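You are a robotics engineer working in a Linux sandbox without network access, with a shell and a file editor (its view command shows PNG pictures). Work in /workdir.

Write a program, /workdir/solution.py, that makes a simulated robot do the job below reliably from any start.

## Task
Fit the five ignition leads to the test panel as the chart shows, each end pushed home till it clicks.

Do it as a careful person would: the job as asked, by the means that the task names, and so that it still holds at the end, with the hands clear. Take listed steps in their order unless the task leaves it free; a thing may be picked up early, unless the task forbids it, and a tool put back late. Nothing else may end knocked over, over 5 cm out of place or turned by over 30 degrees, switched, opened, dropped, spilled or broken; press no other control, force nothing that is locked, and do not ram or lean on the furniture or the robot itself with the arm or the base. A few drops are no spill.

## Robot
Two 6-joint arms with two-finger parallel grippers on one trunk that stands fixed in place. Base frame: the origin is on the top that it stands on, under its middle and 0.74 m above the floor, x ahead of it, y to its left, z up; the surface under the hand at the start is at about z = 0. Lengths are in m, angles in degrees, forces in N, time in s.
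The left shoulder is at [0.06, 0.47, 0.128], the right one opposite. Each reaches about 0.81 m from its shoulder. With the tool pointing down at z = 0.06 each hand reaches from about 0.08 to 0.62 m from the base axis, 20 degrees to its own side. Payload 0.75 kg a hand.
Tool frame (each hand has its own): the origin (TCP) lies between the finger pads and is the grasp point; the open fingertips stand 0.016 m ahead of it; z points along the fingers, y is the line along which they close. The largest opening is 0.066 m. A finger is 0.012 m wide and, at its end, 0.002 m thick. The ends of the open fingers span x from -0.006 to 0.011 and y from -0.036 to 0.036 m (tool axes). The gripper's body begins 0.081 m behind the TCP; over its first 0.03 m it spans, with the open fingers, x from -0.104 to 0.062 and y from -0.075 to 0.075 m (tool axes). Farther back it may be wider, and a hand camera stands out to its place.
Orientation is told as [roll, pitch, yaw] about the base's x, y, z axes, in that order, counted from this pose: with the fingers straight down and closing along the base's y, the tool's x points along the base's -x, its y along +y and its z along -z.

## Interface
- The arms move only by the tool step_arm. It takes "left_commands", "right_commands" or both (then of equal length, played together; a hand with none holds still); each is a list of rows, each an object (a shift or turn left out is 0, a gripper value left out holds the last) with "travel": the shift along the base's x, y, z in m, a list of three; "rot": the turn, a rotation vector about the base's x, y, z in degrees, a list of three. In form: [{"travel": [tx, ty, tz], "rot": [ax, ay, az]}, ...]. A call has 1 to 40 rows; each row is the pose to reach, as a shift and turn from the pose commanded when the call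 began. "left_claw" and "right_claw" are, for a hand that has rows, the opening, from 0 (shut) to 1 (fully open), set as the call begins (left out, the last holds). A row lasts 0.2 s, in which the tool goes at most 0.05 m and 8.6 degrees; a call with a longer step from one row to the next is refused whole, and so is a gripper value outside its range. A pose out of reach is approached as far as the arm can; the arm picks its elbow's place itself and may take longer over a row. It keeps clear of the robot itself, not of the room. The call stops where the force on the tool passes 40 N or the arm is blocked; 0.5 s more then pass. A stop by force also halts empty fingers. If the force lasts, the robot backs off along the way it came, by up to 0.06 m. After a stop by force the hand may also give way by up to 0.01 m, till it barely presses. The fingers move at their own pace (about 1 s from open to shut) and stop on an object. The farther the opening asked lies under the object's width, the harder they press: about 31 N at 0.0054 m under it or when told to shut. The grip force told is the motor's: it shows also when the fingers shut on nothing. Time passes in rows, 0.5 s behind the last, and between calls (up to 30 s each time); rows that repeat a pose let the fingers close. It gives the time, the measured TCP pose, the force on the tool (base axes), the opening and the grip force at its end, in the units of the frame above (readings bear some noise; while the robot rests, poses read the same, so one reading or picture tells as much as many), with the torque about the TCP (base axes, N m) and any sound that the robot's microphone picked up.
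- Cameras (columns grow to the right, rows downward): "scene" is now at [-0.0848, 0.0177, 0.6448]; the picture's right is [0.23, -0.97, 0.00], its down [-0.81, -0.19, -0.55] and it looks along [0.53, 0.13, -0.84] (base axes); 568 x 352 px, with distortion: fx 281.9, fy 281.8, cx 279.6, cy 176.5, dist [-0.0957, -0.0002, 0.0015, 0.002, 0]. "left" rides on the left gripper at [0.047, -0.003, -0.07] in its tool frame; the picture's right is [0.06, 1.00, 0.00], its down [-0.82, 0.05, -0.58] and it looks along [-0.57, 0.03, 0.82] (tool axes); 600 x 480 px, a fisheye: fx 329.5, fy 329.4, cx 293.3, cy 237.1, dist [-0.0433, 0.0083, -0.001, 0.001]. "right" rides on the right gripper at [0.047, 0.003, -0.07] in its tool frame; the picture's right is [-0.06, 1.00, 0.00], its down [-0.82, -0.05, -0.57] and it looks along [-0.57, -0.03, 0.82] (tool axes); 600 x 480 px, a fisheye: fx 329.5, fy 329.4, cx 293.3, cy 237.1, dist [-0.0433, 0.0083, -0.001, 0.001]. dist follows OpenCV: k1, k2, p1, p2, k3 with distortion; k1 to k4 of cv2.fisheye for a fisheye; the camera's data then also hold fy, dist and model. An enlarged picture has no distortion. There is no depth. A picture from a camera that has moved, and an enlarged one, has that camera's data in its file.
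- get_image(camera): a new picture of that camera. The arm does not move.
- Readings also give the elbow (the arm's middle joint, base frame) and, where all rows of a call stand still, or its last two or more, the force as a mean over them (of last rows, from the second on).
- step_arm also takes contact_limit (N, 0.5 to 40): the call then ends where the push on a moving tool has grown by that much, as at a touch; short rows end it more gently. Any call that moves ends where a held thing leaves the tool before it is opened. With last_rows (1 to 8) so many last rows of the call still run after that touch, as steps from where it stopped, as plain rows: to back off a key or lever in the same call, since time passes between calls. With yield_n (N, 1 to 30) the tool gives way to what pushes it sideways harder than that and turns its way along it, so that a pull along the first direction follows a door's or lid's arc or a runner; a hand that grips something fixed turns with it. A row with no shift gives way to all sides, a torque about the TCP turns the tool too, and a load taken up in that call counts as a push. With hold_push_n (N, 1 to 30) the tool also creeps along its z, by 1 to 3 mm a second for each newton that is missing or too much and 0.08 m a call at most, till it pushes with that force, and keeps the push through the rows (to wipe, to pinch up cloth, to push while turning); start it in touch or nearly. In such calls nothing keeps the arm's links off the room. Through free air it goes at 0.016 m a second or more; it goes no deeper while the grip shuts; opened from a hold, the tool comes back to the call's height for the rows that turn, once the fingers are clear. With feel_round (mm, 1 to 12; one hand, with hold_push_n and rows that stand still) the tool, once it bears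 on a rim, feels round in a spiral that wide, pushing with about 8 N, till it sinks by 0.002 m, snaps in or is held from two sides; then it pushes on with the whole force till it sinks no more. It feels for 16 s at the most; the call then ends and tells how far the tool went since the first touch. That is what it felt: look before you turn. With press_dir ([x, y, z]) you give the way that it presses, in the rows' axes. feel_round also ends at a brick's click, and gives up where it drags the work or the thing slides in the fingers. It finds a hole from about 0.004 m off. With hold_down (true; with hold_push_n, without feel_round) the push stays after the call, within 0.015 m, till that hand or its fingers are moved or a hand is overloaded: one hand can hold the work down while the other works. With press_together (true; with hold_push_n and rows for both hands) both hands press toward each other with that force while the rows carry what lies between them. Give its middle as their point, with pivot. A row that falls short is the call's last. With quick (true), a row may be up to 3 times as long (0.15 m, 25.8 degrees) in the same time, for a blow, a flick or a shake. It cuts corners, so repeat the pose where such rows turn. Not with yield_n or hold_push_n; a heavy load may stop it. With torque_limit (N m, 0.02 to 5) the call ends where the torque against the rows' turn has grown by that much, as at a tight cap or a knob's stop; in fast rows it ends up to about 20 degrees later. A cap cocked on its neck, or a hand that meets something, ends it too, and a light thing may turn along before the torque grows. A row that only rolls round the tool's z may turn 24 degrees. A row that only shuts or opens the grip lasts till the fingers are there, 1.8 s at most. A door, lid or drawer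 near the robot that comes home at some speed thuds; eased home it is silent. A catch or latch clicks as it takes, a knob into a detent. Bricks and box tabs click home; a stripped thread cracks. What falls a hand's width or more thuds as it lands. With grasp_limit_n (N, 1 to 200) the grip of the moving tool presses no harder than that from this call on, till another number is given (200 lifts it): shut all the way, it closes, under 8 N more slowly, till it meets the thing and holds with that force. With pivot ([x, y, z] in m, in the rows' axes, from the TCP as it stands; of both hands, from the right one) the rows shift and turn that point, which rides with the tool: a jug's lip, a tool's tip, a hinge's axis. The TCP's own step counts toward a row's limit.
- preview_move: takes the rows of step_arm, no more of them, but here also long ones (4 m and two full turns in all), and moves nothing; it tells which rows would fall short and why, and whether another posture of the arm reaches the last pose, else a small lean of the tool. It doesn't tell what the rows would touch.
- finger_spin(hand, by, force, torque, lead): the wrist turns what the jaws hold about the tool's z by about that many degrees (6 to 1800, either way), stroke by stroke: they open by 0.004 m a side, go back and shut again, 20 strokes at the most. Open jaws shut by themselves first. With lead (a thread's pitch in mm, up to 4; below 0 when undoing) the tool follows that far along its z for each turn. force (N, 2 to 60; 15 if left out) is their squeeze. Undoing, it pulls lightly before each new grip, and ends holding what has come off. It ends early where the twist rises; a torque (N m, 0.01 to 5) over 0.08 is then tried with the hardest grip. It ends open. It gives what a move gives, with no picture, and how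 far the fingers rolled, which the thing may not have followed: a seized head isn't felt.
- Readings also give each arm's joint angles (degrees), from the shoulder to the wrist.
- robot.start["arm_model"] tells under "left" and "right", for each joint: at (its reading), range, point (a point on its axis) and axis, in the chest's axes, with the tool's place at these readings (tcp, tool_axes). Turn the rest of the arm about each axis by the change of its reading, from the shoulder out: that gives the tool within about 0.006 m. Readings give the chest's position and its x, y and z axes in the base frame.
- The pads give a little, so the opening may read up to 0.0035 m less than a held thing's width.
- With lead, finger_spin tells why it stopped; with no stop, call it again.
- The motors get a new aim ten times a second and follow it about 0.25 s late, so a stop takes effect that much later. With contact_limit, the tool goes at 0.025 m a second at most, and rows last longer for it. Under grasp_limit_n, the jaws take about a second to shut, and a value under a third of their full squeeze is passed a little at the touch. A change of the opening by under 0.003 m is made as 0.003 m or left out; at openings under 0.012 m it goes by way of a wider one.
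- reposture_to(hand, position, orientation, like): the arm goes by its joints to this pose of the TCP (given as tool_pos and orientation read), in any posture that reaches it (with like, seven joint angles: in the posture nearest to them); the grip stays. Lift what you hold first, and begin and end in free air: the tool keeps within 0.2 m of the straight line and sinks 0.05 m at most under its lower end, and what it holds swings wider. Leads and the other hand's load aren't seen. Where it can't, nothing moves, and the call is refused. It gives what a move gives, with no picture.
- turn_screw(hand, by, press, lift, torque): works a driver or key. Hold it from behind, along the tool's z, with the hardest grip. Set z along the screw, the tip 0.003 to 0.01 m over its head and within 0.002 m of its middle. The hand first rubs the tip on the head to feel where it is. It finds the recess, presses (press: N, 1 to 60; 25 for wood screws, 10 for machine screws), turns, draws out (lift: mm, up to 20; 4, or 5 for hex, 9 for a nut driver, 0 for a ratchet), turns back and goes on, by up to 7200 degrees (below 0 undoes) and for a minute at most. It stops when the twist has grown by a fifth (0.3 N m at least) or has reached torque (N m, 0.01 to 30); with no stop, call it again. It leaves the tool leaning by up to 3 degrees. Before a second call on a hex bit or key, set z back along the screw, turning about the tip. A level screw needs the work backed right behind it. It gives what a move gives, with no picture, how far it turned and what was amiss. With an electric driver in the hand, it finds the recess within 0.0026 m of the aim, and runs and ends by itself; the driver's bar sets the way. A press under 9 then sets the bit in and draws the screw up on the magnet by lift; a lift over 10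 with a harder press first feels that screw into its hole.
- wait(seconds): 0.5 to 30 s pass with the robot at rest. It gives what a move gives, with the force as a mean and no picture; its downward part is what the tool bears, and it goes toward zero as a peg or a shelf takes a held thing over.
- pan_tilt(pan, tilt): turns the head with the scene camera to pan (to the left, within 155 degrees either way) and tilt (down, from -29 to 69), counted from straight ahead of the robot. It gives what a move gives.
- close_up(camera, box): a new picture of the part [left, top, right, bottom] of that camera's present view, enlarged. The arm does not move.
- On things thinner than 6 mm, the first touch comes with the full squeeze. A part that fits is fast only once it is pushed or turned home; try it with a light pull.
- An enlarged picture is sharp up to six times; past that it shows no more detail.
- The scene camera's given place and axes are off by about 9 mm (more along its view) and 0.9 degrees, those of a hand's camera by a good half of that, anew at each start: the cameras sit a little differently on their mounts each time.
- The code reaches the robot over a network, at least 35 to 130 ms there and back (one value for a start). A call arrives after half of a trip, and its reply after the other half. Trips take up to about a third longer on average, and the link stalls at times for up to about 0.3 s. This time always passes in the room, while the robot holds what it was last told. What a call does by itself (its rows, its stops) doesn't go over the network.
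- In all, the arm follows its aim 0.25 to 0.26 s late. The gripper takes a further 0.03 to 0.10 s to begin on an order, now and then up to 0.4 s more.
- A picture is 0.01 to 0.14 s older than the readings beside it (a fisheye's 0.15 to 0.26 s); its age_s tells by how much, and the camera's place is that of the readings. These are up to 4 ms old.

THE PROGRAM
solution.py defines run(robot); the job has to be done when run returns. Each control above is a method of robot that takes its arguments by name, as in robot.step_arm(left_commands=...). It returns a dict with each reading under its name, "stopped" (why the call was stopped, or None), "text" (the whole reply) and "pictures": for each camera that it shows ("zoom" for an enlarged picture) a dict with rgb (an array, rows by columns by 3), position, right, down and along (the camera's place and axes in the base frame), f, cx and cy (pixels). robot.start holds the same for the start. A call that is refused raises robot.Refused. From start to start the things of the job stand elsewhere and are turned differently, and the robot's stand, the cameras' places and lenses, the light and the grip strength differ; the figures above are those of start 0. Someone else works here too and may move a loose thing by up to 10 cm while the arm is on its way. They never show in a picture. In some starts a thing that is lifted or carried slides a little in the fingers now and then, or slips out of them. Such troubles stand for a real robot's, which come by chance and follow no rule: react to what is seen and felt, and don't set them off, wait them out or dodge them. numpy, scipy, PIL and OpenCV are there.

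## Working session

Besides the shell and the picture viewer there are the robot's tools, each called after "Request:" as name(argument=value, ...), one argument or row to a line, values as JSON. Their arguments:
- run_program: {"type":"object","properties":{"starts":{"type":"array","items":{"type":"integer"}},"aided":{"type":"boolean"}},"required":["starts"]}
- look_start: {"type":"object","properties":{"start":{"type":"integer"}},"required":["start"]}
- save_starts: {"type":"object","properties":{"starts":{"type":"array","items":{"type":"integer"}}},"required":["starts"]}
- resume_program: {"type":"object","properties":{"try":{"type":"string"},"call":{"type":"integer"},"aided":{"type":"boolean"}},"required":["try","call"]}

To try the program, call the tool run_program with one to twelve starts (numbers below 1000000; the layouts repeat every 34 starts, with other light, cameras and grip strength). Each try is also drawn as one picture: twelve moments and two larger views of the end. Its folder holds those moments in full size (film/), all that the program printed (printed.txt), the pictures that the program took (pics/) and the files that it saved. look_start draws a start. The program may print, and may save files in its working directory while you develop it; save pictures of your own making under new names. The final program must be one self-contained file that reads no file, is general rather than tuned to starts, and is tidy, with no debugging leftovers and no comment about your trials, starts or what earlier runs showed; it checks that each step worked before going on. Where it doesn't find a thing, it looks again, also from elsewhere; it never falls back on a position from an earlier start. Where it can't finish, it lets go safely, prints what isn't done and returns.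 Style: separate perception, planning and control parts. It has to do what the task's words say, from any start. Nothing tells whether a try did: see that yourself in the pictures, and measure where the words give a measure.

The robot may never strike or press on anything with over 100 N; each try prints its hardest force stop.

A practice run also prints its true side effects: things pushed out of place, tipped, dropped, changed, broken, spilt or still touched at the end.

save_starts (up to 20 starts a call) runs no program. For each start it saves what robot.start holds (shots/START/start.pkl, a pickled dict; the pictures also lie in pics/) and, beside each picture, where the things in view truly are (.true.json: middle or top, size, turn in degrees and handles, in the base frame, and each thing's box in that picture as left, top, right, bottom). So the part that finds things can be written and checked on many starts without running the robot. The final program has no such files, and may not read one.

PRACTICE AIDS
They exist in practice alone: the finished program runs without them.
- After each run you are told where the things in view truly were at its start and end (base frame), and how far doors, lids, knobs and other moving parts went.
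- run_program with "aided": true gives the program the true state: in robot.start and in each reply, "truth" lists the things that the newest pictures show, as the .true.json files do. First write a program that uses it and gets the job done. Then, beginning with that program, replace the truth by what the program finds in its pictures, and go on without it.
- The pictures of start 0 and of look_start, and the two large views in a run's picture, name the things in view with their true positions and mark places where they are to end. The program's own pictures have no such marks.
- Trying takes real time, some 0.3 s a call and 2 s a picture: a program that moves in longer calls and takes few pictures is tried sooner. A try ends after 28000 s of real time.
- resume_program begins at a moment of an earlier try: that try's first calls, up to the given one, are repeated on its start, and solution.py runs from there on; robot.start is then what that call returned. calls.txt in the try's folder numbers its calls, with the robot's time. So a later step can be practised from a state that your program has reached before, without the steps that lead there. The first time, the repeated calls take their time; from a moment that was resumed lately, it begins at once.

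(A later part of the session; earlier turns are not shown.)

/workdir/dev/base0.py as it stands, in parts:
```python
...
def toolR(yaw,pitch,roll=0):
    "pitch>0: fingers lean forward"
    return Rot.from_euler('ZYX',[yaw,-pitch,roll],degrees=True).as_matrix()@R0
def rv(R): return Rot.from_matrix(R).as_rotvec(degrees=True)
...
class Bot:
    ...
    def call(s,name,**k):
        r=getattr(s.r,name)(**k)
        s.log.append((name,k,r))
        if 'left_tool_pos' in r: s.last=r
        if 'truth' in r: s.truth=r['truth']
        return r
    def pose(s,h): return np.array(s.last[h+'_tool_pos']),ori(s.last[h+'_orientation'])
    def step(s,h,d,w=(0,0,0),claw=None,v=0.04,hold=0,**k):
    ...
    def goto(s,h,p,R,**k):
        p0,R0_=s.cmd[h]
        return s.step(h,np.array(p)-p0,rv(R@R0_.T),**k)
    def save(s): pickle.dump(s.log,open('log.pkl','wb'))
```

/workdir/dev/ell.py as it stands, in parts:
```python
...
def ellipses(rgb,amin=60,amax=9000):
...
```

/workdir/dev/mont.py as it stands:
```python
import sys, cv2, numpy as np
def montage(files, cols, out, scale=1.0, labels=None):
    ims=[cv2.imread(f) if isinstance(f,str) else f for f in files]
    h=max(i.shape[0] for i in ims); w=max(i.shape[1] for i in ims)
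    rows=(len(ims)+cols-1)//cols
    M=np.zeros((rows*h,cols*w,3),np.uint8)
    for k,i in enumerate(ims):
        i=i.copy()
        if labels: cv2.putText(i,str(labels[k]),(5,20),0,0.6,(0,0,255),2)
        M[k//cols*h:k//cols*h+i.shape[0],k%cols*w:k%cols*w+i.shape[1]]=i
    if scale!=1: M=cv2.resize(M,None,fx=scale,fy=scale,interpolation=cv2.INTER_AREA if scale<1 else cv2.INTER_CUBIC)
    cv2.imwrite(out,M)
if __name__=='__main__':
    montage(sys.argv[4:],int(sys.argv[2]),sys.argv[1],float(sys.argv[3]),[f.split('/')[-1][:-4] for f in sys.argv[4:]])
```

View /workdir/view/m1.png

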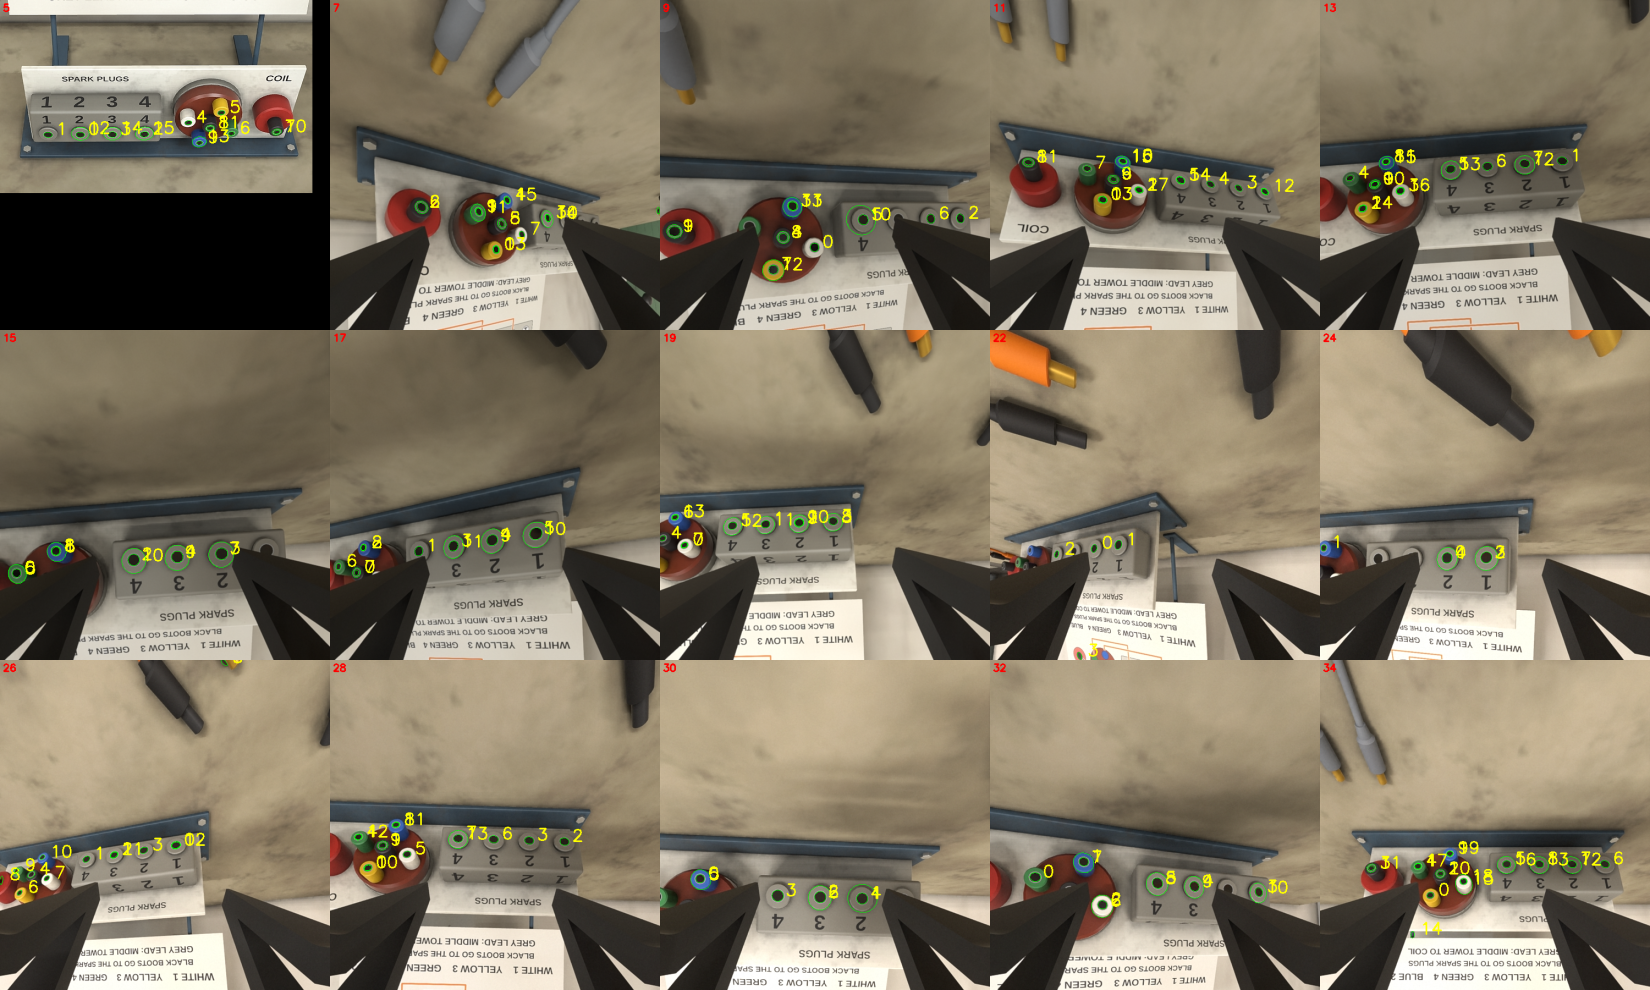

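```bash
cd /workdir && cat > dev/ba1.py <<'EOF'
import pickle, numpy as np, cv2, sys, itertools
sys.path.insert(0,'dev')
from ell import ellipses
from scipy.optimize import least_squares
from scipy.spatial.transform import Rotation as Rot
np.set_printoptions(precision=4,suppress=True,linewidth=200)
N=['s1','s2','s3','s4','white','yellow','mid','green','blue','coil']
log=pickle.load(open('runs/005_start0/log.pkl','rb'))
V={}
for i,(n,k,r) in enumerate(log):
    if n=='close_up':
        p=r['pictures']['zoom']; E=ellipses(p['rgb'],amin=40)
        E=[e for e in E if not any(q is not e and np.hypot(q[0]-e[0],q[1]-e[1])<0.4*max(e[2:4]) and q[3]<e[3] for q in E)]
        V[i]=dict(p=p,E=np.array(E),R=np.stack([p['right'],p['down'],p['along']],1),c=p['position'],cam=k['camera'])
man={5:((0,0),[(48,134),(80,134),(113,134),(145,134),(188,122),(221,113),(210,128),(232,132),(199,142),(277,131)]),
11:((990,0),[(1264,191),(1238,188),(1210,184),(1181,180),(1139,190),(1103,199),(1113,179),(1087,169),(1123,161),(1028,162)]),
34:((1320,660),[(1604,864),(1572,864),(1539,864),(1506,864),(1464,882),(1430,896),(1440,873),(1418,866),(1450,854),(1372,868)])}
def proj(v,R,c,X):
    q=(X-c)@R; return q[:,:2]/q[:,2:]*v['p']['f']+[v['p']['cx'],v['p']['cy']]
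obs={}
for i,(o,pts) in man.items():
    u=(np.array(pts)-o)/0.55; d=np.linalg.norm(u[:,None]-V[i]['E'][None,:,:2],axis=2)
    obs[i]={j:V[i]['E'][d[j].argmin()] for j in range(10) if d[j].min()<8}
def ba(X):
    ids=list(obs)
    def un(x):
        return x[:30].reshape(10,3),{i:(Rot.from_rotvec(x[30+6*k:33+6*k]).as_matrix()@V[i]['R'],V[i]['c']+x[33+6*k:36+6*k]) for k,i in enumerate(ids)}
    def f(x):
        X,P=un(x); r=[]
        for k,i in enumerate(ids):
            js=list(obs[i]); r+=list((proj(V[i],*P[i],X[js])-np.array([obs[i][j][:2] for j in js])).ravel()/0.4)
            r+=list(x[30+6*k:33+6*k]/np.radians(0.6 if V[i]['cam']=='scene' else 2.5))+list(x[33+6*k:36+6*k]/0.006)
        return np.array(r)
    s=least_squares(f,np.r_[X.ravel(),np.zeros(6*len(ids))],loss='soft_l1',x_scale=0.01)
    print('rms',np.sqrt(np.mean(s.fun**2)))
    return un(s.x)
X,P=ba(np.tile([0.45,0,0.05],(10,1)))
for i,v in V.items():
    if i in obs or len(v['E'])<4: continue
    best=None
    for j in range(10):
        for e in v['E']:
            a=(X[j]-v['c']); a/=np.linalg.norm(a); b=v['R']@[(e[0]-v['p']['cx'])/v['p']['f'],(e[1]-v['p']['cy'])/v['p']['f'],1]; b/=np.linalg.norm(b)
            w=np.cross(b,a)
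            if np.linalg.norm(w)>0.11: continue
            u=proj(v,Rot.from_rotvec(w).as_matrix()@v['R'],v['c'],X); d=np.linalg.norm(u[:,None]-v['E'][None,:,:2],axis=2)
            sc=np.minimum(d.min(0),20).sum()
            if best is None or sc<best[0]: best=(sc,d)
    d=best[1]; o={j:v['E'][d[j].argmin()] for j in range(10) if d[j].min()<15}
    if len(o)>=4: obs[i]=o
X,P=ba(X)
for n,x in zip(N,X): print(n,x)
for i in obs:
    js=list(obs[i])
    print(i,V[i]['cam'],len(js),Rot.from_matrix(P[i][0]@V[i]['R'].T).as_rotvec(degrees=True).round(1),(P[i][1]-V[i]['c']).round(4),np.abs(proj(V[i],*P[i],X[js])-np.array([obs[i][j][:2] for j in js])).max().round(2),
      [round(max(obs[i][j][2:4])/V[i]['p']['f']*((X[j]-P[i][1])@P[i][0][:,2])*1000,1) for j in js])
c=X[4:9].mean(0); n=np.linalg.svd(X[4:9]-c)[2][2]; n*=np.sign(n[2]); print('normal',n,np.degrees(np.arcsin(n[2])))
u=X[3]-X[0]; u/=np.linalg.norm(u); print(u); n-=u*(u@n); n/=np.linalg.norm(n); w=np.cross(n,u); print(w)
for nme,x in zip(N,X): print(nme,((x-X[6])@np.stack([u,w,n],1)*1000).round(2))
pickle.dump((X,P,obs),open('dev/ba1.pkl','wb'))
EOF
python3 dev/ba1.py
```

```text
rms 0.2039879661073001
rms 0.2150081487095597
s1 [0.4368 0.0869 0.0627]
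s2 [0.4371 0.045  0.0628]
s3 [0.4375 0.0031 0.0629]
s4 [ 0.4378 -0.0387  0.0631]
white [ 0.4341 -0.0934  0.0898]
yellow [ 0.4343 -0.133   0.1084]
mid [ 0.4343 -0.1224  0.0793]
green [ 0.4346 -0.1516  0.0688]
blue [ 0.4344 -0.112   0.0502]
coil [ 0.435  -0.2102  0.0716]
5 scene 10 [-0.7 -0.2 -0.3] [-0.0002 -0.0013 -0.003 ] 0.2 [np.float64(11.5), np.float64(11.2), np.float64(11.1), np.float64(10.9), np.float64(8.3), np.float64(8.4), np.float64(7.8), np.float64(7.9), np.float64(7.8), np.float64(7.7)]
11 right 10 [ 0.8 -0.1 -0. ] [ 0.0021 -0.0013 -0.0001] 0.14 [np.float64(10.0), np.float64(10.4), np.float64(10.4), np.float64(10.5), np.float64(8.4), np.float64(8.1), np.float64(7.7), np.float64(8.3), np.float64(8.0), np.float64(8.7)]
34 left 10 [ 0.7  1.8 -0.7] [-0.0013  0.0031  0.0021] 0.11 [np.float64(11.5), np.float64(11.3), np.float64(10.9), np.float64(10.4), np.float64(7.7), np.float64(7.9), np.float64(7.5), np.float64(7.8), np.float64(7.6), np.float64(7.3)]
7 right 7 [0.9 0.4 0. ] [ 0.0038 -0.0013  0.0004] 0.07 [np.float64(9.7), np.float64(7.9), np.float64(7.6), np.float64(7.3), np.float64(7.6), np.float64(7.6), np.float64(8.6)]
9 right 8 [0.5 0.3 0.2] [ 0.0021 -0.0027 -0.0008] 0.07 [np.float64(10.9), np.float64(10.4), np.float64(10.8), np.float64(8.3), np.float64(8.6), np.float64(8.0), np.float64(8.3), np.float64(9.3)]
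13 right 9 [ 0.7 -0.1  0. ] [ 0.0005 -0.0015 -0.0002] 0.12 [np.float64(11.2), np.float64(11.1), np.float64(10.9), np.float64(10.8), np.float64(8.2), np.float64(7.8), np.float64(7.5), np.float64(7.9), np.float64(7.5)]
15 right 5 [0.7 0.1 0.1] [ 0.0008 -0.0023 -0.0011] 0.04 [np.float64(11.3), np.float64(11.1), np.float64(11.1), np.float64(8.0), np.float64(7.9)]
17 right 7 [ 0.7 -0.1  0.2] [ 0.0005 -0.0017 -0.0005] 0.17 [np.float64(11.8), np.float64(11.0), np.float64(10.9), np.float64(10.6), np.float64(7.0), np.float64(7.6), np.float64(6.9)]
19 right 7 [0.7 0.  0.1] [ 0.0012 -0.0017 -0.    ] 0.08 [np.float64(10.7), np.float64(10.5), np.float64(10.6), np.float64(10.8), np.float64(7.5), np.float64(7.2), np.float64(7.8)]
26 left 9 [-0.1  1.3 -0.2] [-0.0046  0.0042  0.0019] 0.13 [np.float64(10.7), np.float64(10.7), np.float64(10.0), np.float64(10.8), np.float64(7.8), np.float64(7.9), np.float64(12.5), np.float64(8.7), np.float64(8.4)]
28 left 9 [ 0.5  2.  -0.5] [-0.0033  0.0031  0.0017] 0.09 [np.float64(11.1), np.float64(10.9), np.float64(10.9), np.float64(11.0), np.float64(8.3), np.float64(7.9), np.float64(7.7), np.float64(7.9), np.float64(7.6)]
30 left 4 [1.  1.3 1. ] [-0.0018  0.0041 -0.0014] 0.05 [np.float64(11.1), np.float64(11.2), np.float64(11.2), np.float64(8.2)]
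32 left 6 [ 0.4  1.6 -0.4] [-0.0006  0.0009  0.0008] 0.11 [np.float64(10.6), np.float64(11.0), np.float64(11.1), np.float64(8.5), np.float64(9.2), np.float64(8.7)]
normal [1.     0.0072 0.0038] 0.2202156598295606
[ 0.0082 -1.      0.0031]
[ 0.0039 -0.003  -1.    ]
s1 [-209.37   15.99    4.13]
s2 [-167.51   15.97    4.06]
s3 [-125.61   16.      4.12]
s4 [-83.72  15.99   4.13]
white [-29.05 -10.55   0.09]
yellow [ 10.6  -29.07   0.01]
mid [0. 0. 0.]
green [29.09 10.57  0.03]
blue [-10.54  29.04   0.03]
coil [87.71  7.94 -0.12]
```

```bash
cd /workdir && cat > dev/e3.py <<'EOF'
def tr(b,name,near):
    T=[t for t in b.truth if t['name']==name]
    return min(T,key=lambda t:np.linalg.norm(np.array(t['centre'])-near))
def show(b,h,tag):
    r=b.last; print(tag,r[h+'_tool_pos'],r[h+'_orientation'],'F',r[h+'_wrist_force'],'open',r[h+'_opening'],r[h+'_finger_force'],'cmd',b.cmd[h][0].round(4),[ (k,v) for k,v in r.items() if 'sound' in k or 'micro' in k])
def servo(b,h,p,R,n=2,**k):
    for i in range(n):
        q,Q=b.pose(h)
        b.step(h,p-q,rv(R@Q.T),**k)
def run(robot):
    b=Bot(robot); b.truth=robot.start['truth']; T0=b.truth
    b.goto('right',[0.28,-0.42,0.25],toolR(0,0))
    b.call('pan_tilt',pan=15,tilt=52)
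    h='left'
    for name,near,pit in(('orange tower plug',[0.358,0.281,0],25),('spark plug boot',[0.326,0.103,0],25)):
        b.truth=T0
        t=tr(b,name,near); c=np.array(t['centre']); yaw=t['yaw']+90
        R=toolR(yaw,pit); u=np.array([np.cos(np.radians(yaw)),np.sin(np.radians(yaw)),0])
        g=c-u*0.008; g[2]=0.019
        b.goto(h,g+[0,0,0.05],R,claw=0.55); servo(b,h,g+[0,0,0.03],R,2); show(b,h,'hover')
        b.call('get_image',camera=h); b.call('close_up',camera=h,box=[170,40,430,300])
        r=b.step(h,[0,0,-0.045],v=0.005,contact_limit=4); print(r['text'][:200]); show(b,h,'touch')
        b.cmd[h]=b.pose(h)
        b.call('close_up',camera=h,box=[170,80,430,340])
        r=b.step(h,[0,0,0],claw=0); show(b,h,'shut')
        b.call('close_up',camera=h,box=[170,80,430,340])
        r=b.step(h,[0,0,0.07],v=0.02); show(b,h,'lift')
        b.call('close_up',camera=h,box=[170,80,430,340]); print(tr(b,name,b.pose(h)[0]))
        b.call('get_image',camera='scene')
        b.goto(h,[0.36,0.2,0.3],toolR(0,pit),v=0.02); b.call('get_image',camera='scene'); print(tr(b,name,b.pose(h)[0])); show(b,h,'up')
        b.goto(h,[0.36,0.2,0.46],toolR(0,pit+20),v=0.02); b.call('get_image',camera='scene'); print(tr(b,name,b.pose(h)[0])); show(b,h,'up')
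        b.call('close_up',camera=h,box=[170,80,430,340]); 
        b.goto(h,[0.36,0.1,0.3],toolR(0,pit),v=0.02); b.call('get_image',camera='scene')
        tgt=np.array([0.4343,-0.0934,0.0898]) if name[0]=='o' else np.array([0.4371,0.045,0.0628])
        p=tgt+[-0.05,0,0.0115]
        b.goto(h,p-[0.03,0,0],toolR(0,pit),v=0.02); servo(b,h,p,toolR(0,pit),3); show(b,h,'front')
        b.call('get_image',camera='scene'); b.call('get_image',camera=h); b.call('close_up',camera=h,box=[170,80,430,340]); print(tr(b,name,b.pose(h)[0]))
        b.call('close_up',camera='scene',box=[270,110,410,200])
        b.goto(h,[0.25,0.0,0.03] if name[0]=='o' else [0.3,0.2,0.03],toolR(0,pit),v=0.02); b.step(h,[0,0,0],claw=0.55); b.step(h,[0,0,0.15])
        b.call('get_image',camera='scene')
        if name[0]=='o': T0=b.truth
    b.save()
EOF
cat dev/base0.py dev/e3.py > solution.py
```

```text
(no output)
```

Request:
run_program(
  starts=[0],
  aided=true,
)

```text
start 0: the program ran to its end; ended at 62 s after 64 calls; force stops 0; side effects: none; picture: runs/006_start0/film.png
truly, at the start (base frame, m): orange plug lead middle [0.218, 0.046, 0.003]; orange tower plug middle [0.3, 0.136, 0.008], turned -52.0 degrees; spark plug boot middle [0.326, 0.103, 0.009], turned -52.0 degrees; orange plug lead middle [0.237, 0.258, 0.003]; orange tower plug middle [0.358, 0.281, 0.008], turned -89.0 degrees; spark plug boot middle [0.359, 0.239, 0.009], turned -89.0 degrees; orange plug lead middle [0.298, 0.442, 0.003]; orange tower plug middle [0.417, 0.413, 0.008], turned -113.0 degrees; spark plug boot middle [0.401, 0.375, 0.009], turned -113.0 degrees; orange plug lead middle [0.413, -0.412, 0.003]; orange tower plug middle [0.535, -0.426, 0.008], turned -106.0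 degrees; spark plug boot middle [0.524, -0.466, 0.009], turned -106.0 degrees; grey coil lead middle [0.226, -0.186, 0.003]; grey tower plug middle [0.346, -0.175, 0.008], turned -95.0 degrees; grey tower plug middle [0.343, -0.217, 0.008], turned -95.0 degrees
truly, at the end (base frame, m): orange plug lead middle [0.217, 0.135, 0.006]; orange tower plug middle [0.326, 0.187, 0.008], turned -68.0 degrees; spark plug boot middle [0.307, 0.212, 0.009], turned -46.0 degrees; orange plug lead middle [0.102, 0.106, 0.009]; orange tower plug middle [0.207, 0.163, 0.007], turned 128.0 degrees; spark plug boot middle [0.202, 0.178, 0.009], turned 120.0 degrees; orange plug lead middle [0.298, 0.442, 0.003]; orange tower plug middle [0.417, 0.413, 0.008], turned -113.0 degrees; spark plug boot middle [0.401, 0.375, 0.009], turned -113.0 degrees; orange plug lead middle [0.413, -0.412, 0.003]; orange tower plug middle [0.535, -0.426, 0.008], turned -106.0 degrees; spark plug boot middle [0.524, -0.466, 0.009], turned -106.0 degrees; grey coil lead middle [0.226, -0.186, 0.003]; grey tower plug middle [0.346, -0.175, 0.008], turned -95.0 degrees; grey tower plug middle [0.343, -0.217, 0.008], turned -95.0 degrees; ball bearing middle [0.305, -0.735, 0.007], turned -90.0 degrees
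2], 'size': [0.015, 0.015, 0.042], 'yaw': -90.0, 'tilt': 89, 'foot_top_z': [0.274, 0.291]}
up [0.3633, 0.1995, 0.2953] [-0.1, -24.9, 0.7] F [-3.8, 5.0, -4.0] open 0.0134 31.0 cmd [0.36 0.2  0.3 ] []
{'name': 'orange tower plug', 'centre': [0.373, 0.198, 0.445], 'size': [0.015, 0.015, 0.042], 'yaw': -93.0, 'tilt': 108, 'foot_top_z': [0.431, 0.459]}
up [0.364, 0.1967, 0.457] [0.0, -44.5, 0.0] F [-1.0, 1.6, -2.5] open 0.0134 30.8 cmd [0.36 0.2  0.46] []
front [0.3572, -0.0706, 0.1168] [0.1, -24.9, 0.0] F [-1.5, 0.7, 1.3] open 0.0134 30.7 cmd [ 0.4371 -0.1652  0.0527] []
{'name': 'orange tower plug', 'centre': [0.364, -0.07, 0.104], 'size': [0.015, 0.015, 0.042], 'yaw': -91.0, 'tilt': 88, 'foot_top_z': [0.095, 0.113]}
hover [0.3198, 0.0998, 0.0485] [-0.2, -25.2, 38.0] F [-3.2, 5.7, 1.1] open 0.0365 0.1 cmd [ 3.993e-01 -3.000e-04 -1.980e-02] []
STOP stopped in row 9 (left hand): the force on the tool changed by as much as was asked; the commanded pose now lies on the row's line, as far along as the tool got
clock: 39.5
left_tool_pos: [0.3212, 0.0957, 0.0205]
left_orientation: [-0.9, -25.2, 38.4]
left_wrist_force: [0.0, 1.7, 1.9]
left_ft_torque: [-0.22, -0.08, -0.09]
left_opening: 0.0367
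left_finger_force
touch [0.3212, 0.0957, 0.0205] [-0.9, -25.2, 38.4] F [0.0, 1.7, 1.9] open 0.0367 0.4 cmd [ 3.993e-01 -3.000e-04 -6.480e-02] []
shut [0.3206, 0.096, 0.0205] [-0.5, -25.1, 37.9] F [0.6, -0.7, 0.0] open 0.0154 31.0 cmd [0.3212 0.0957 0.0205] []
lift [0.3198, 0.0994, 0.0792] [0.9, -25.8, 37.4] F [0.6, -1.0, -4.7] open 0.0154 30.8 cmd [0.3212 0.0957 0.0905] []
{'name': 'spark plug boot', 'centre': [0.324, 0.108, 0.067], 'size': [0.017, 0.017, 0.058], 'yaw': -52.0, 'tilt': 90, 'foot_top_z': [0.058, 0.077]}
{'name': 'spark plug boot', 'centre': [0.367, 0.197, 0.279], 'size': [0.017, 0.017, 0.058], 'yaw': -91.0, 'tilt': 89, 'foot_top_z': [0.269, 0.289]}
up [0.3618, 0.1959, 0.2911] [1.1, -23.8, -0.5] F [0.6, -1.1, -4.3] open 0.0154 30.7 cmd [0.36 0.2  0.3 ] []
{'name': 'spark plug boot', 'centre': [0.373, 0.198, 0.45], 'size': [0.017, 0.017, 0.058], 'yaw': -94.0, 'tilt': 109, 'foot_top_z': [0.432, 0.469]}
up [0.3623, 0.197, 0.4604] [0.2, -44.2, -0.5] F [-3.1, 5.7, -8.1] open 0.0154 31.4 cmd [0.36 0.2  0.46] []
front [0.3872, 0.0438, 0.0733] [0.1, -25.2, -0.3] F [-2.0, 3.2, 0.3] open 0.0152 31.0 cmd [0.3911 0.0422 0.0757] []
{'name': 'spark plug boot', 'centre': [0.395, 0.047, 0.062], 'size': [0.017, 0.017, 0.058], 'yaw': -91.0, 'tilt': 92, 'foot_top_z': [0.051, 0.073]}
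```

```bash
cd /workdir; head -16 runs/006_start0/printed.txt | cut -c1-220; cat > dev/lv.py <<'EOF'
import pickle,sys,cv2
sys.path.insert(0,'dev')
from mont import montage
# usage: lv.py run camera cols scale [from to]
log=pickle.load(open(sys.argv[1]+'/log.pkl','rb'))
a,b=(int(sys.argv[5]),int(sys.argv[6])) if len(sys.argv)>5 else (0,9999)
ims=[];lab=[]
for i,(n,k,r) in enumerate(log):
    if a<=i<=b and n in('close_up','get_image') and (k['camera']=='scene')==(sys.argv[2]=='scene'):
        ims.append(list(r['pictures'].values())[0]['rgb'][:,:,::-1].copy()); lab.append(i)
montage(ims,int(sys.argv[3]),'view/%s.png'%sys.argv[2],float(sys.argv[4]),lab)
EOF
python3 dev/lv.py runs/006_start0 hand 4 0.7; python3 dev/lv.py runs/006_start0 scene 4 0.8
```

```text
hover [0.3507, 0.2821, 0.0471] [0.2, -25.1, 1.2] F [-0.4, 0.8, 0.2] open 0.0361 0.1 cmd [0.3516 0.2808 0.0413] []
STOP stopped in row 8 (left hand): the force on the tool changed by as much as was asked; the commanded pose now lies on the row's line, as far along as the tool got
clock: 9.1
left_tool_pos: [0.351, 0.2817, 0.0197]
left_orientation: [0.5, -25.4, 1.0]
left_wrist_force: [0.2, 1.2, 0.3]
left_ft_torque: [-0.15, -0.11, -0.12]
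left_opening: 0.0361
left_finger_force: 0.
touch [0.351, 0.2817, 0.0197] [0.5, -25.4, 1.0] F [0.2, 1.2, 0.3] open 0.0361 0.1 cmd [ 0.3516  0.2808 -0.0037] []
shut [0.3514, 0.2809, 0.0203] [0.1, -25.5, 1.3] F [0.5, -0.2, 1.1] open 0.0134 31.0 cmd [0.351  0.2817 0.0197] []
lift [0.3497, 0.2826, 0.0821] [1.0, -24.2, 0.8] F [0.1, -0.4, -3.5] open 0.0134 31.0 cmd [0.351  0.2817 0.0897] []
{'name': 'orange tower plug', 'centre': [0.354, 0.285, 0.069], 'size': [0.015, 0.015, 0.042], 'yaw': -88.0, 'tilt': 88, 'foot_top_z': [0.061, 0.078]}
{'name': 'orange tower plug', 'centre': [0.367, 0.201, 0.282], 'size': [0.015, 0.015, 0.042], 'yaw': -90.0, 'tilt': 89, 'foot_top_z': [0.274, 0.291]}
up [0.3633, 0.1995, 0.2953] [-0.1, -24.9, 0.7] F [-3.8, 5.0, -4.0] open 0.0134 31.0 cmd [0.36 0.2  0.3 ] []
{'name': 'orange tower plug', 'centre': [0.373, 0.198, 0.445], 'size': [0.015, 0.015, 0.042], 'yaw': -93.0, 'tilt': 108, 'foot_top_z': [0.431, 0.459]}
```

View /workdir/view/hand.png

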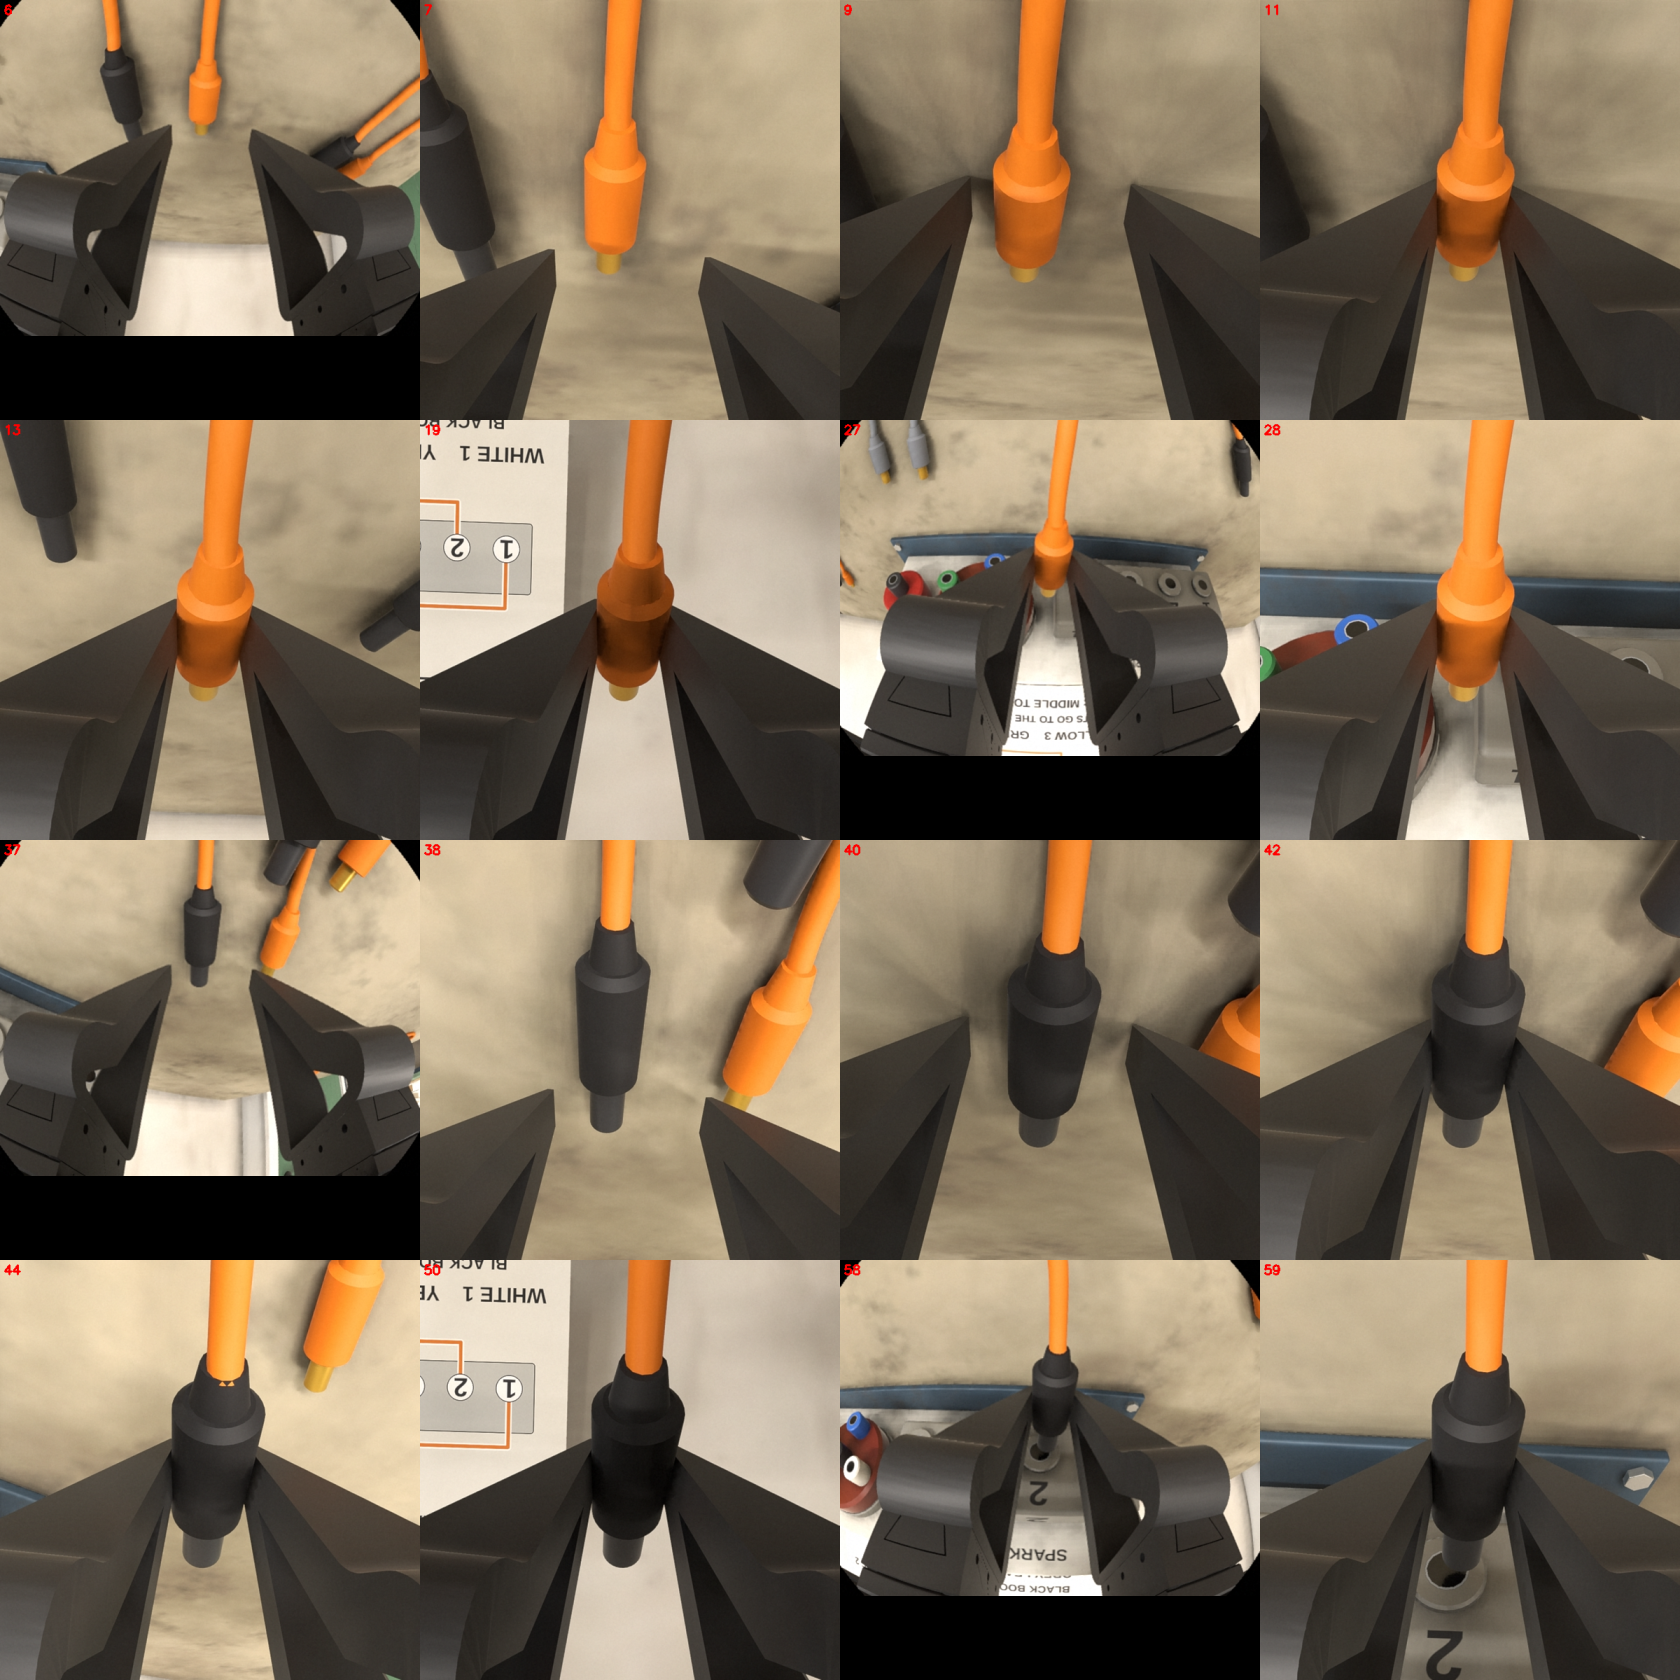

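View /workdir/view/scene.png

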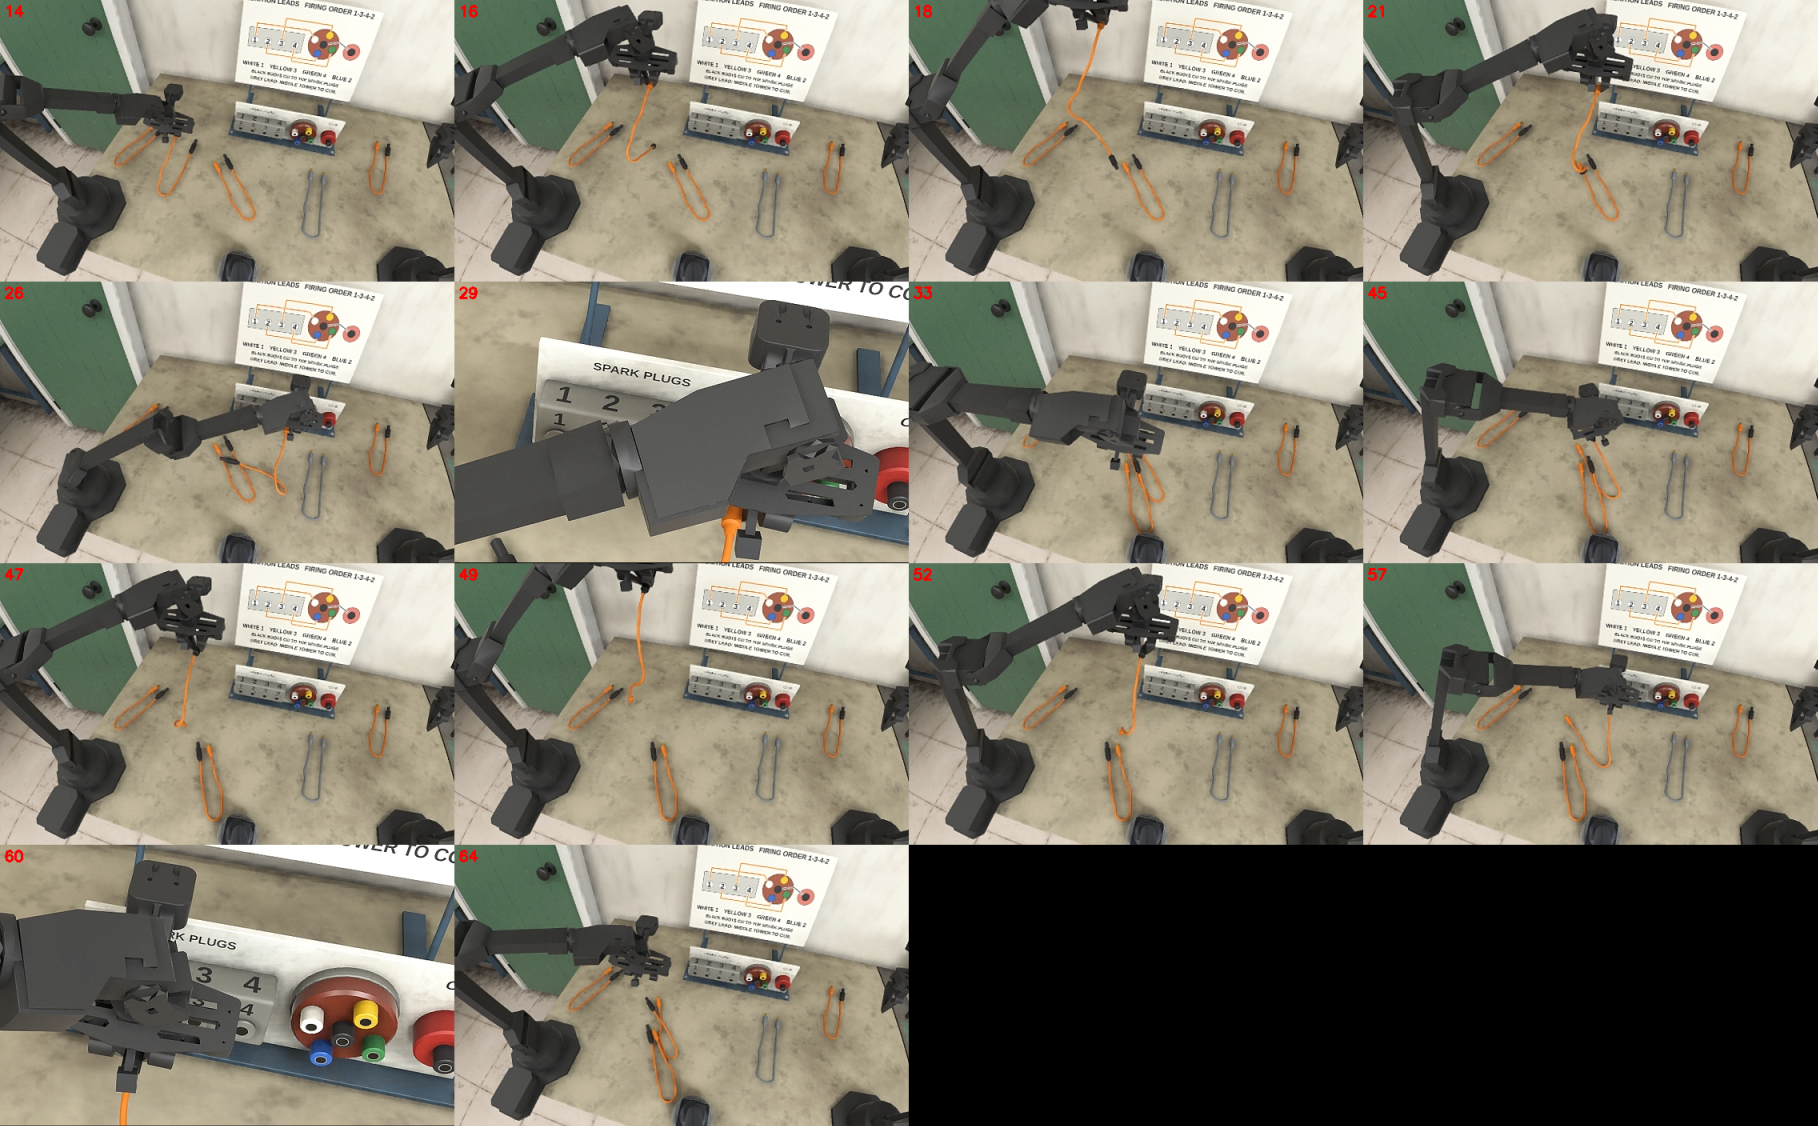

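```bash
cd /workdir && python3 - <<'EOF'
import pickle,numpy as np
log=pickle.load(open('runs/006_start0/log.pkl','rb'))
for i in (14,16,18,21,26,30,31,32,33,47,49,52,57,61,62,63,64):
    n,k,r=log[i]
    T=[t for t in r.get('truth',[]) if 'size' in t and 0.0<t['centre'][1]+0.1<0.42 ]
    print(i,n,r.get('left_tool_pos'),' '.join('%s%s y%d t%d'%(t['name'][0],t['centre'],t['yaw']+90,t['tilt']) for t in T))
for i in (22,23,24,25): print(log[i][2]['text'][:0],log[i][2]['stopped'],[ (k,v) for k,v in log[i][2].items() if 'short' in k or 'reach' in k or 'note' in k], log[i][2]['left_joint angles'])
print([k for k in log[23][2]])
print(log[23][2]['text'][-700:])
EOF
```

```text
14 get_image None o[0.3, 0.136, 0.008] y38 t90 s[0.326, 0.103, 0.009] y38 t90 o[0.354, 0.285, 0.069] y2 t88 s[0.359, 0.236, 0.008] y-1 t90
16 get_image None o[0.3, 0.136, 0.008] y38 t90 s[0.326, 0.103, 0.009] y38 t90 o[0.367, 0.201, 0.282] y0 t89 s[0.352, 0.211, 0.024] y-64 t43
18 get_image None o[0.3, 0.136, 0.008] y38 t90 s[0.326, 0.103, 0.009] y38 t90 o[0.373, 0.198, 0.445] y-3 t108 s[0.246, 0.153, 0.101] y207 t14
21 get_image None o[0.3, 0.136, 0.008] y38 t90 s[0.326, 0.103, 0.009] y38 t90 o[0.367, 0.1, 0.286] y-1 t89 s[0.264, 0.115, 0.036] y-46 t23
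26 get_image None o[0.3, 0.136, 0.008] y39 t90 s[0.326, 0.103, 0.009] y38 t90 o[0.364, -0.07, 0.104] y-1 t88 s[0.259, 0.084, 0.014] y83 t86
30 step_arm [0.1748, 0.0957, 0.0949] o[0.301, 0.136, 0.008] y37 t90 s[0.326, 0.103, 0.009] y38 t90 o[0.18, 0.1, 0.082] y1 t88 s[0.249, 0.083, 0.01] y20 t81
31 step_arm [0.174, 0.096, 0.0947] o[0.301, 0.136, 0.008] y37 t90 s[0.326, 0.103, 0.009] y38 t90 o[0.233, 0.114, 0.008] y22 t90 s[0.248, 0.085, 0.011] y28 t86
32 step_arm [0.1712, 0.0936, 0.2396] o[0.301, 0.136, 0.008] y37 t90 s[0.326, 0.103, 0.009] y38 t90 o[0.233, 0.114, 0.008] y22 t90 s[0.248, 0.085, 0.011] y28 t86
33 get_image None o[0.301, 0.136, 0.008] y37 t90 s[0.326, 0.103, 0.009] y38 t90 o[0.233, 0.114, 0.008] y22 t90 s[0.248, 0.085, 0.011] y28 t86
47 get_image None o[0.279, 0.245, 0.021] y72 t22 s[0.367, 0.197, 0.279] y-1 t89 o[0.222, 0.138, 0.009] y208 t93 s[0.208, 0.168, 0.009] y204 t91
49 get_image None o[0.291, 0.257, 0.135] y107 t21 s[0.373, 0.198, 0.45] y-4 t109 o[0.222, 0.138, 0.009] y208 t93 s[0.208, 0.168, 0.009] y204 t91
52 get_image None o[0.274, 0.142, 0.021] y83 t20 s[0.367, 0.1, 0.294] y-2 t91 o[0.222, 0.138, 0.009] y208 t93 s[0.208, 0.168, 0.009] y204 t91
57 get_image None o[0.329, 0.187, 0.007] y47 t89 s[0.395, 0.047, 0.062] y-1 t92 o[0.222, 0.138, 0.009] y208 t93 s[0.208, 0.168, 0.009] y204 t91
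61 step_arm [0.2995, 0.1988, 0.0293] o[0.326, 0.189, 0.007] y23 t89 s[0.306, 0.203, 0.018] y0 t91 o[0.206, 0.164, 0.007] y216 t90 s[0.202, 0.179, 0.008] y213 t90
62 step_arm [0.2992, 0.1997, 0.0291] o[0.326, 0.187, 0.008] y22 t90 s[0.307, 0.212, 0.009] y44 t85 o[0.207, 0.163, 0.007] y218 t90 s[0.202, 0.178, 0.009] y210 t92
63 step_arm [0.2991, 0.1991, 0.1756] o[0.326, 0.187, 0.008] y22 t90 s[0.307, 0.212, 0.009] y44 t85 o[0.207, 0.163, 0.007] y218 t90 s[0.202, 0.178, 0.009] y210 t92
64 get_image None o[0.326, 0.187, 0.008] y22 t90 s[0.307, 0.212, 0.009] y44 t85 o[0.207, 0.163, 0.007] y218 t90 s[0.202, 0.178, 0.009] y210 t92
 None [('left hand out of reach, approached as far as the arm can', 'row 13 (row 13: the arm is stretched; short by 0.015 m and 0.0 degrees)')] [68.5, 60.4, 0.0, 14.9, -23.1, 95.1, 64.6]
 None [('left hand out of reach, approached as far as the arm can', 'row 1 (row 1: the arm is stretched; short by 0.019 m and 0.0 degrees)')] [68.5, 61.7, 0.0, 13.0, -23.1, 95.7, 64.2]
 None [('left hand out of reach, approached as far as the arm can', 'row 1 (row 1: the arm is stretched; short by 0.038 m and 0.0 degrees)')] [68.5, 61.9, 0.0, 12.4, -23.2, 95.8, 64.1]
 None [('left hand out of reach, approached as far as the arm can', 'row 1 (row 1: the arm is stretched; short by 0.04 m and 0.0 degrees)')] [68.5, 61.9, 0.0, 12.5, -23.2, 95.6, 64.1]
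['stopped', 'text', 'clock', 'left_tool_pos', 'left_orientation', 'left_wrist_force', 'left_ft_torque', 'left_opening', 'left_finger_force', 'left_joint angles', 'left_elbow', 'left hand out of reach, approached as far as the arm can', 'right_tool_pos', 'right_orientation', 'right_wrist_force', 'right_ft_torque', 'right_opening', 'right_finger_force', 'right_joint angles', 'right_elbow', "left joints allow a turn about the tool's z of", 'chest position', 'chest axes', 'head pan, tilt', 'truth', 'pictures', 'cmd']
: [68.5, 61.7, 0.0, 13.0, -23.1, 95.7, 64.2]
left_elbow: [0.167, 0.198, 0.2179]
left hand out of reach, approached as far as the arm can: row 1 (row 1: the arm is stretched; short by 0.019 m and 0.0 degrees)
right_tool_pos: [0.2805, -0.4193, 0.2542]
right_orientation: [0.7, 0.2, -0.1]
right_wrist_force: [1.4, -0.1, 0.6]
right_ft_torque: [-0.08, 0.14, -0.01]
right_opening: 0.066
right_finger_force: 0.0
right_joint angles: [12.3, -24.8, 0.0, 109.4, 0.7, 95.6, 12.4]
right_elbow: [-0.01, -0.485, 0.4249]
left joints allow a turn about the tool's z of: [240.0, -110.0]
chest position: [-0.0, 0.0002, 0.1282]
chest axes: [[1.0, 0.0, 0.0], [0.0, 1.0, 0.0], [0.0, 0.0, 1.0]]
head pan, tilt: [15.0, 52.0]
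```

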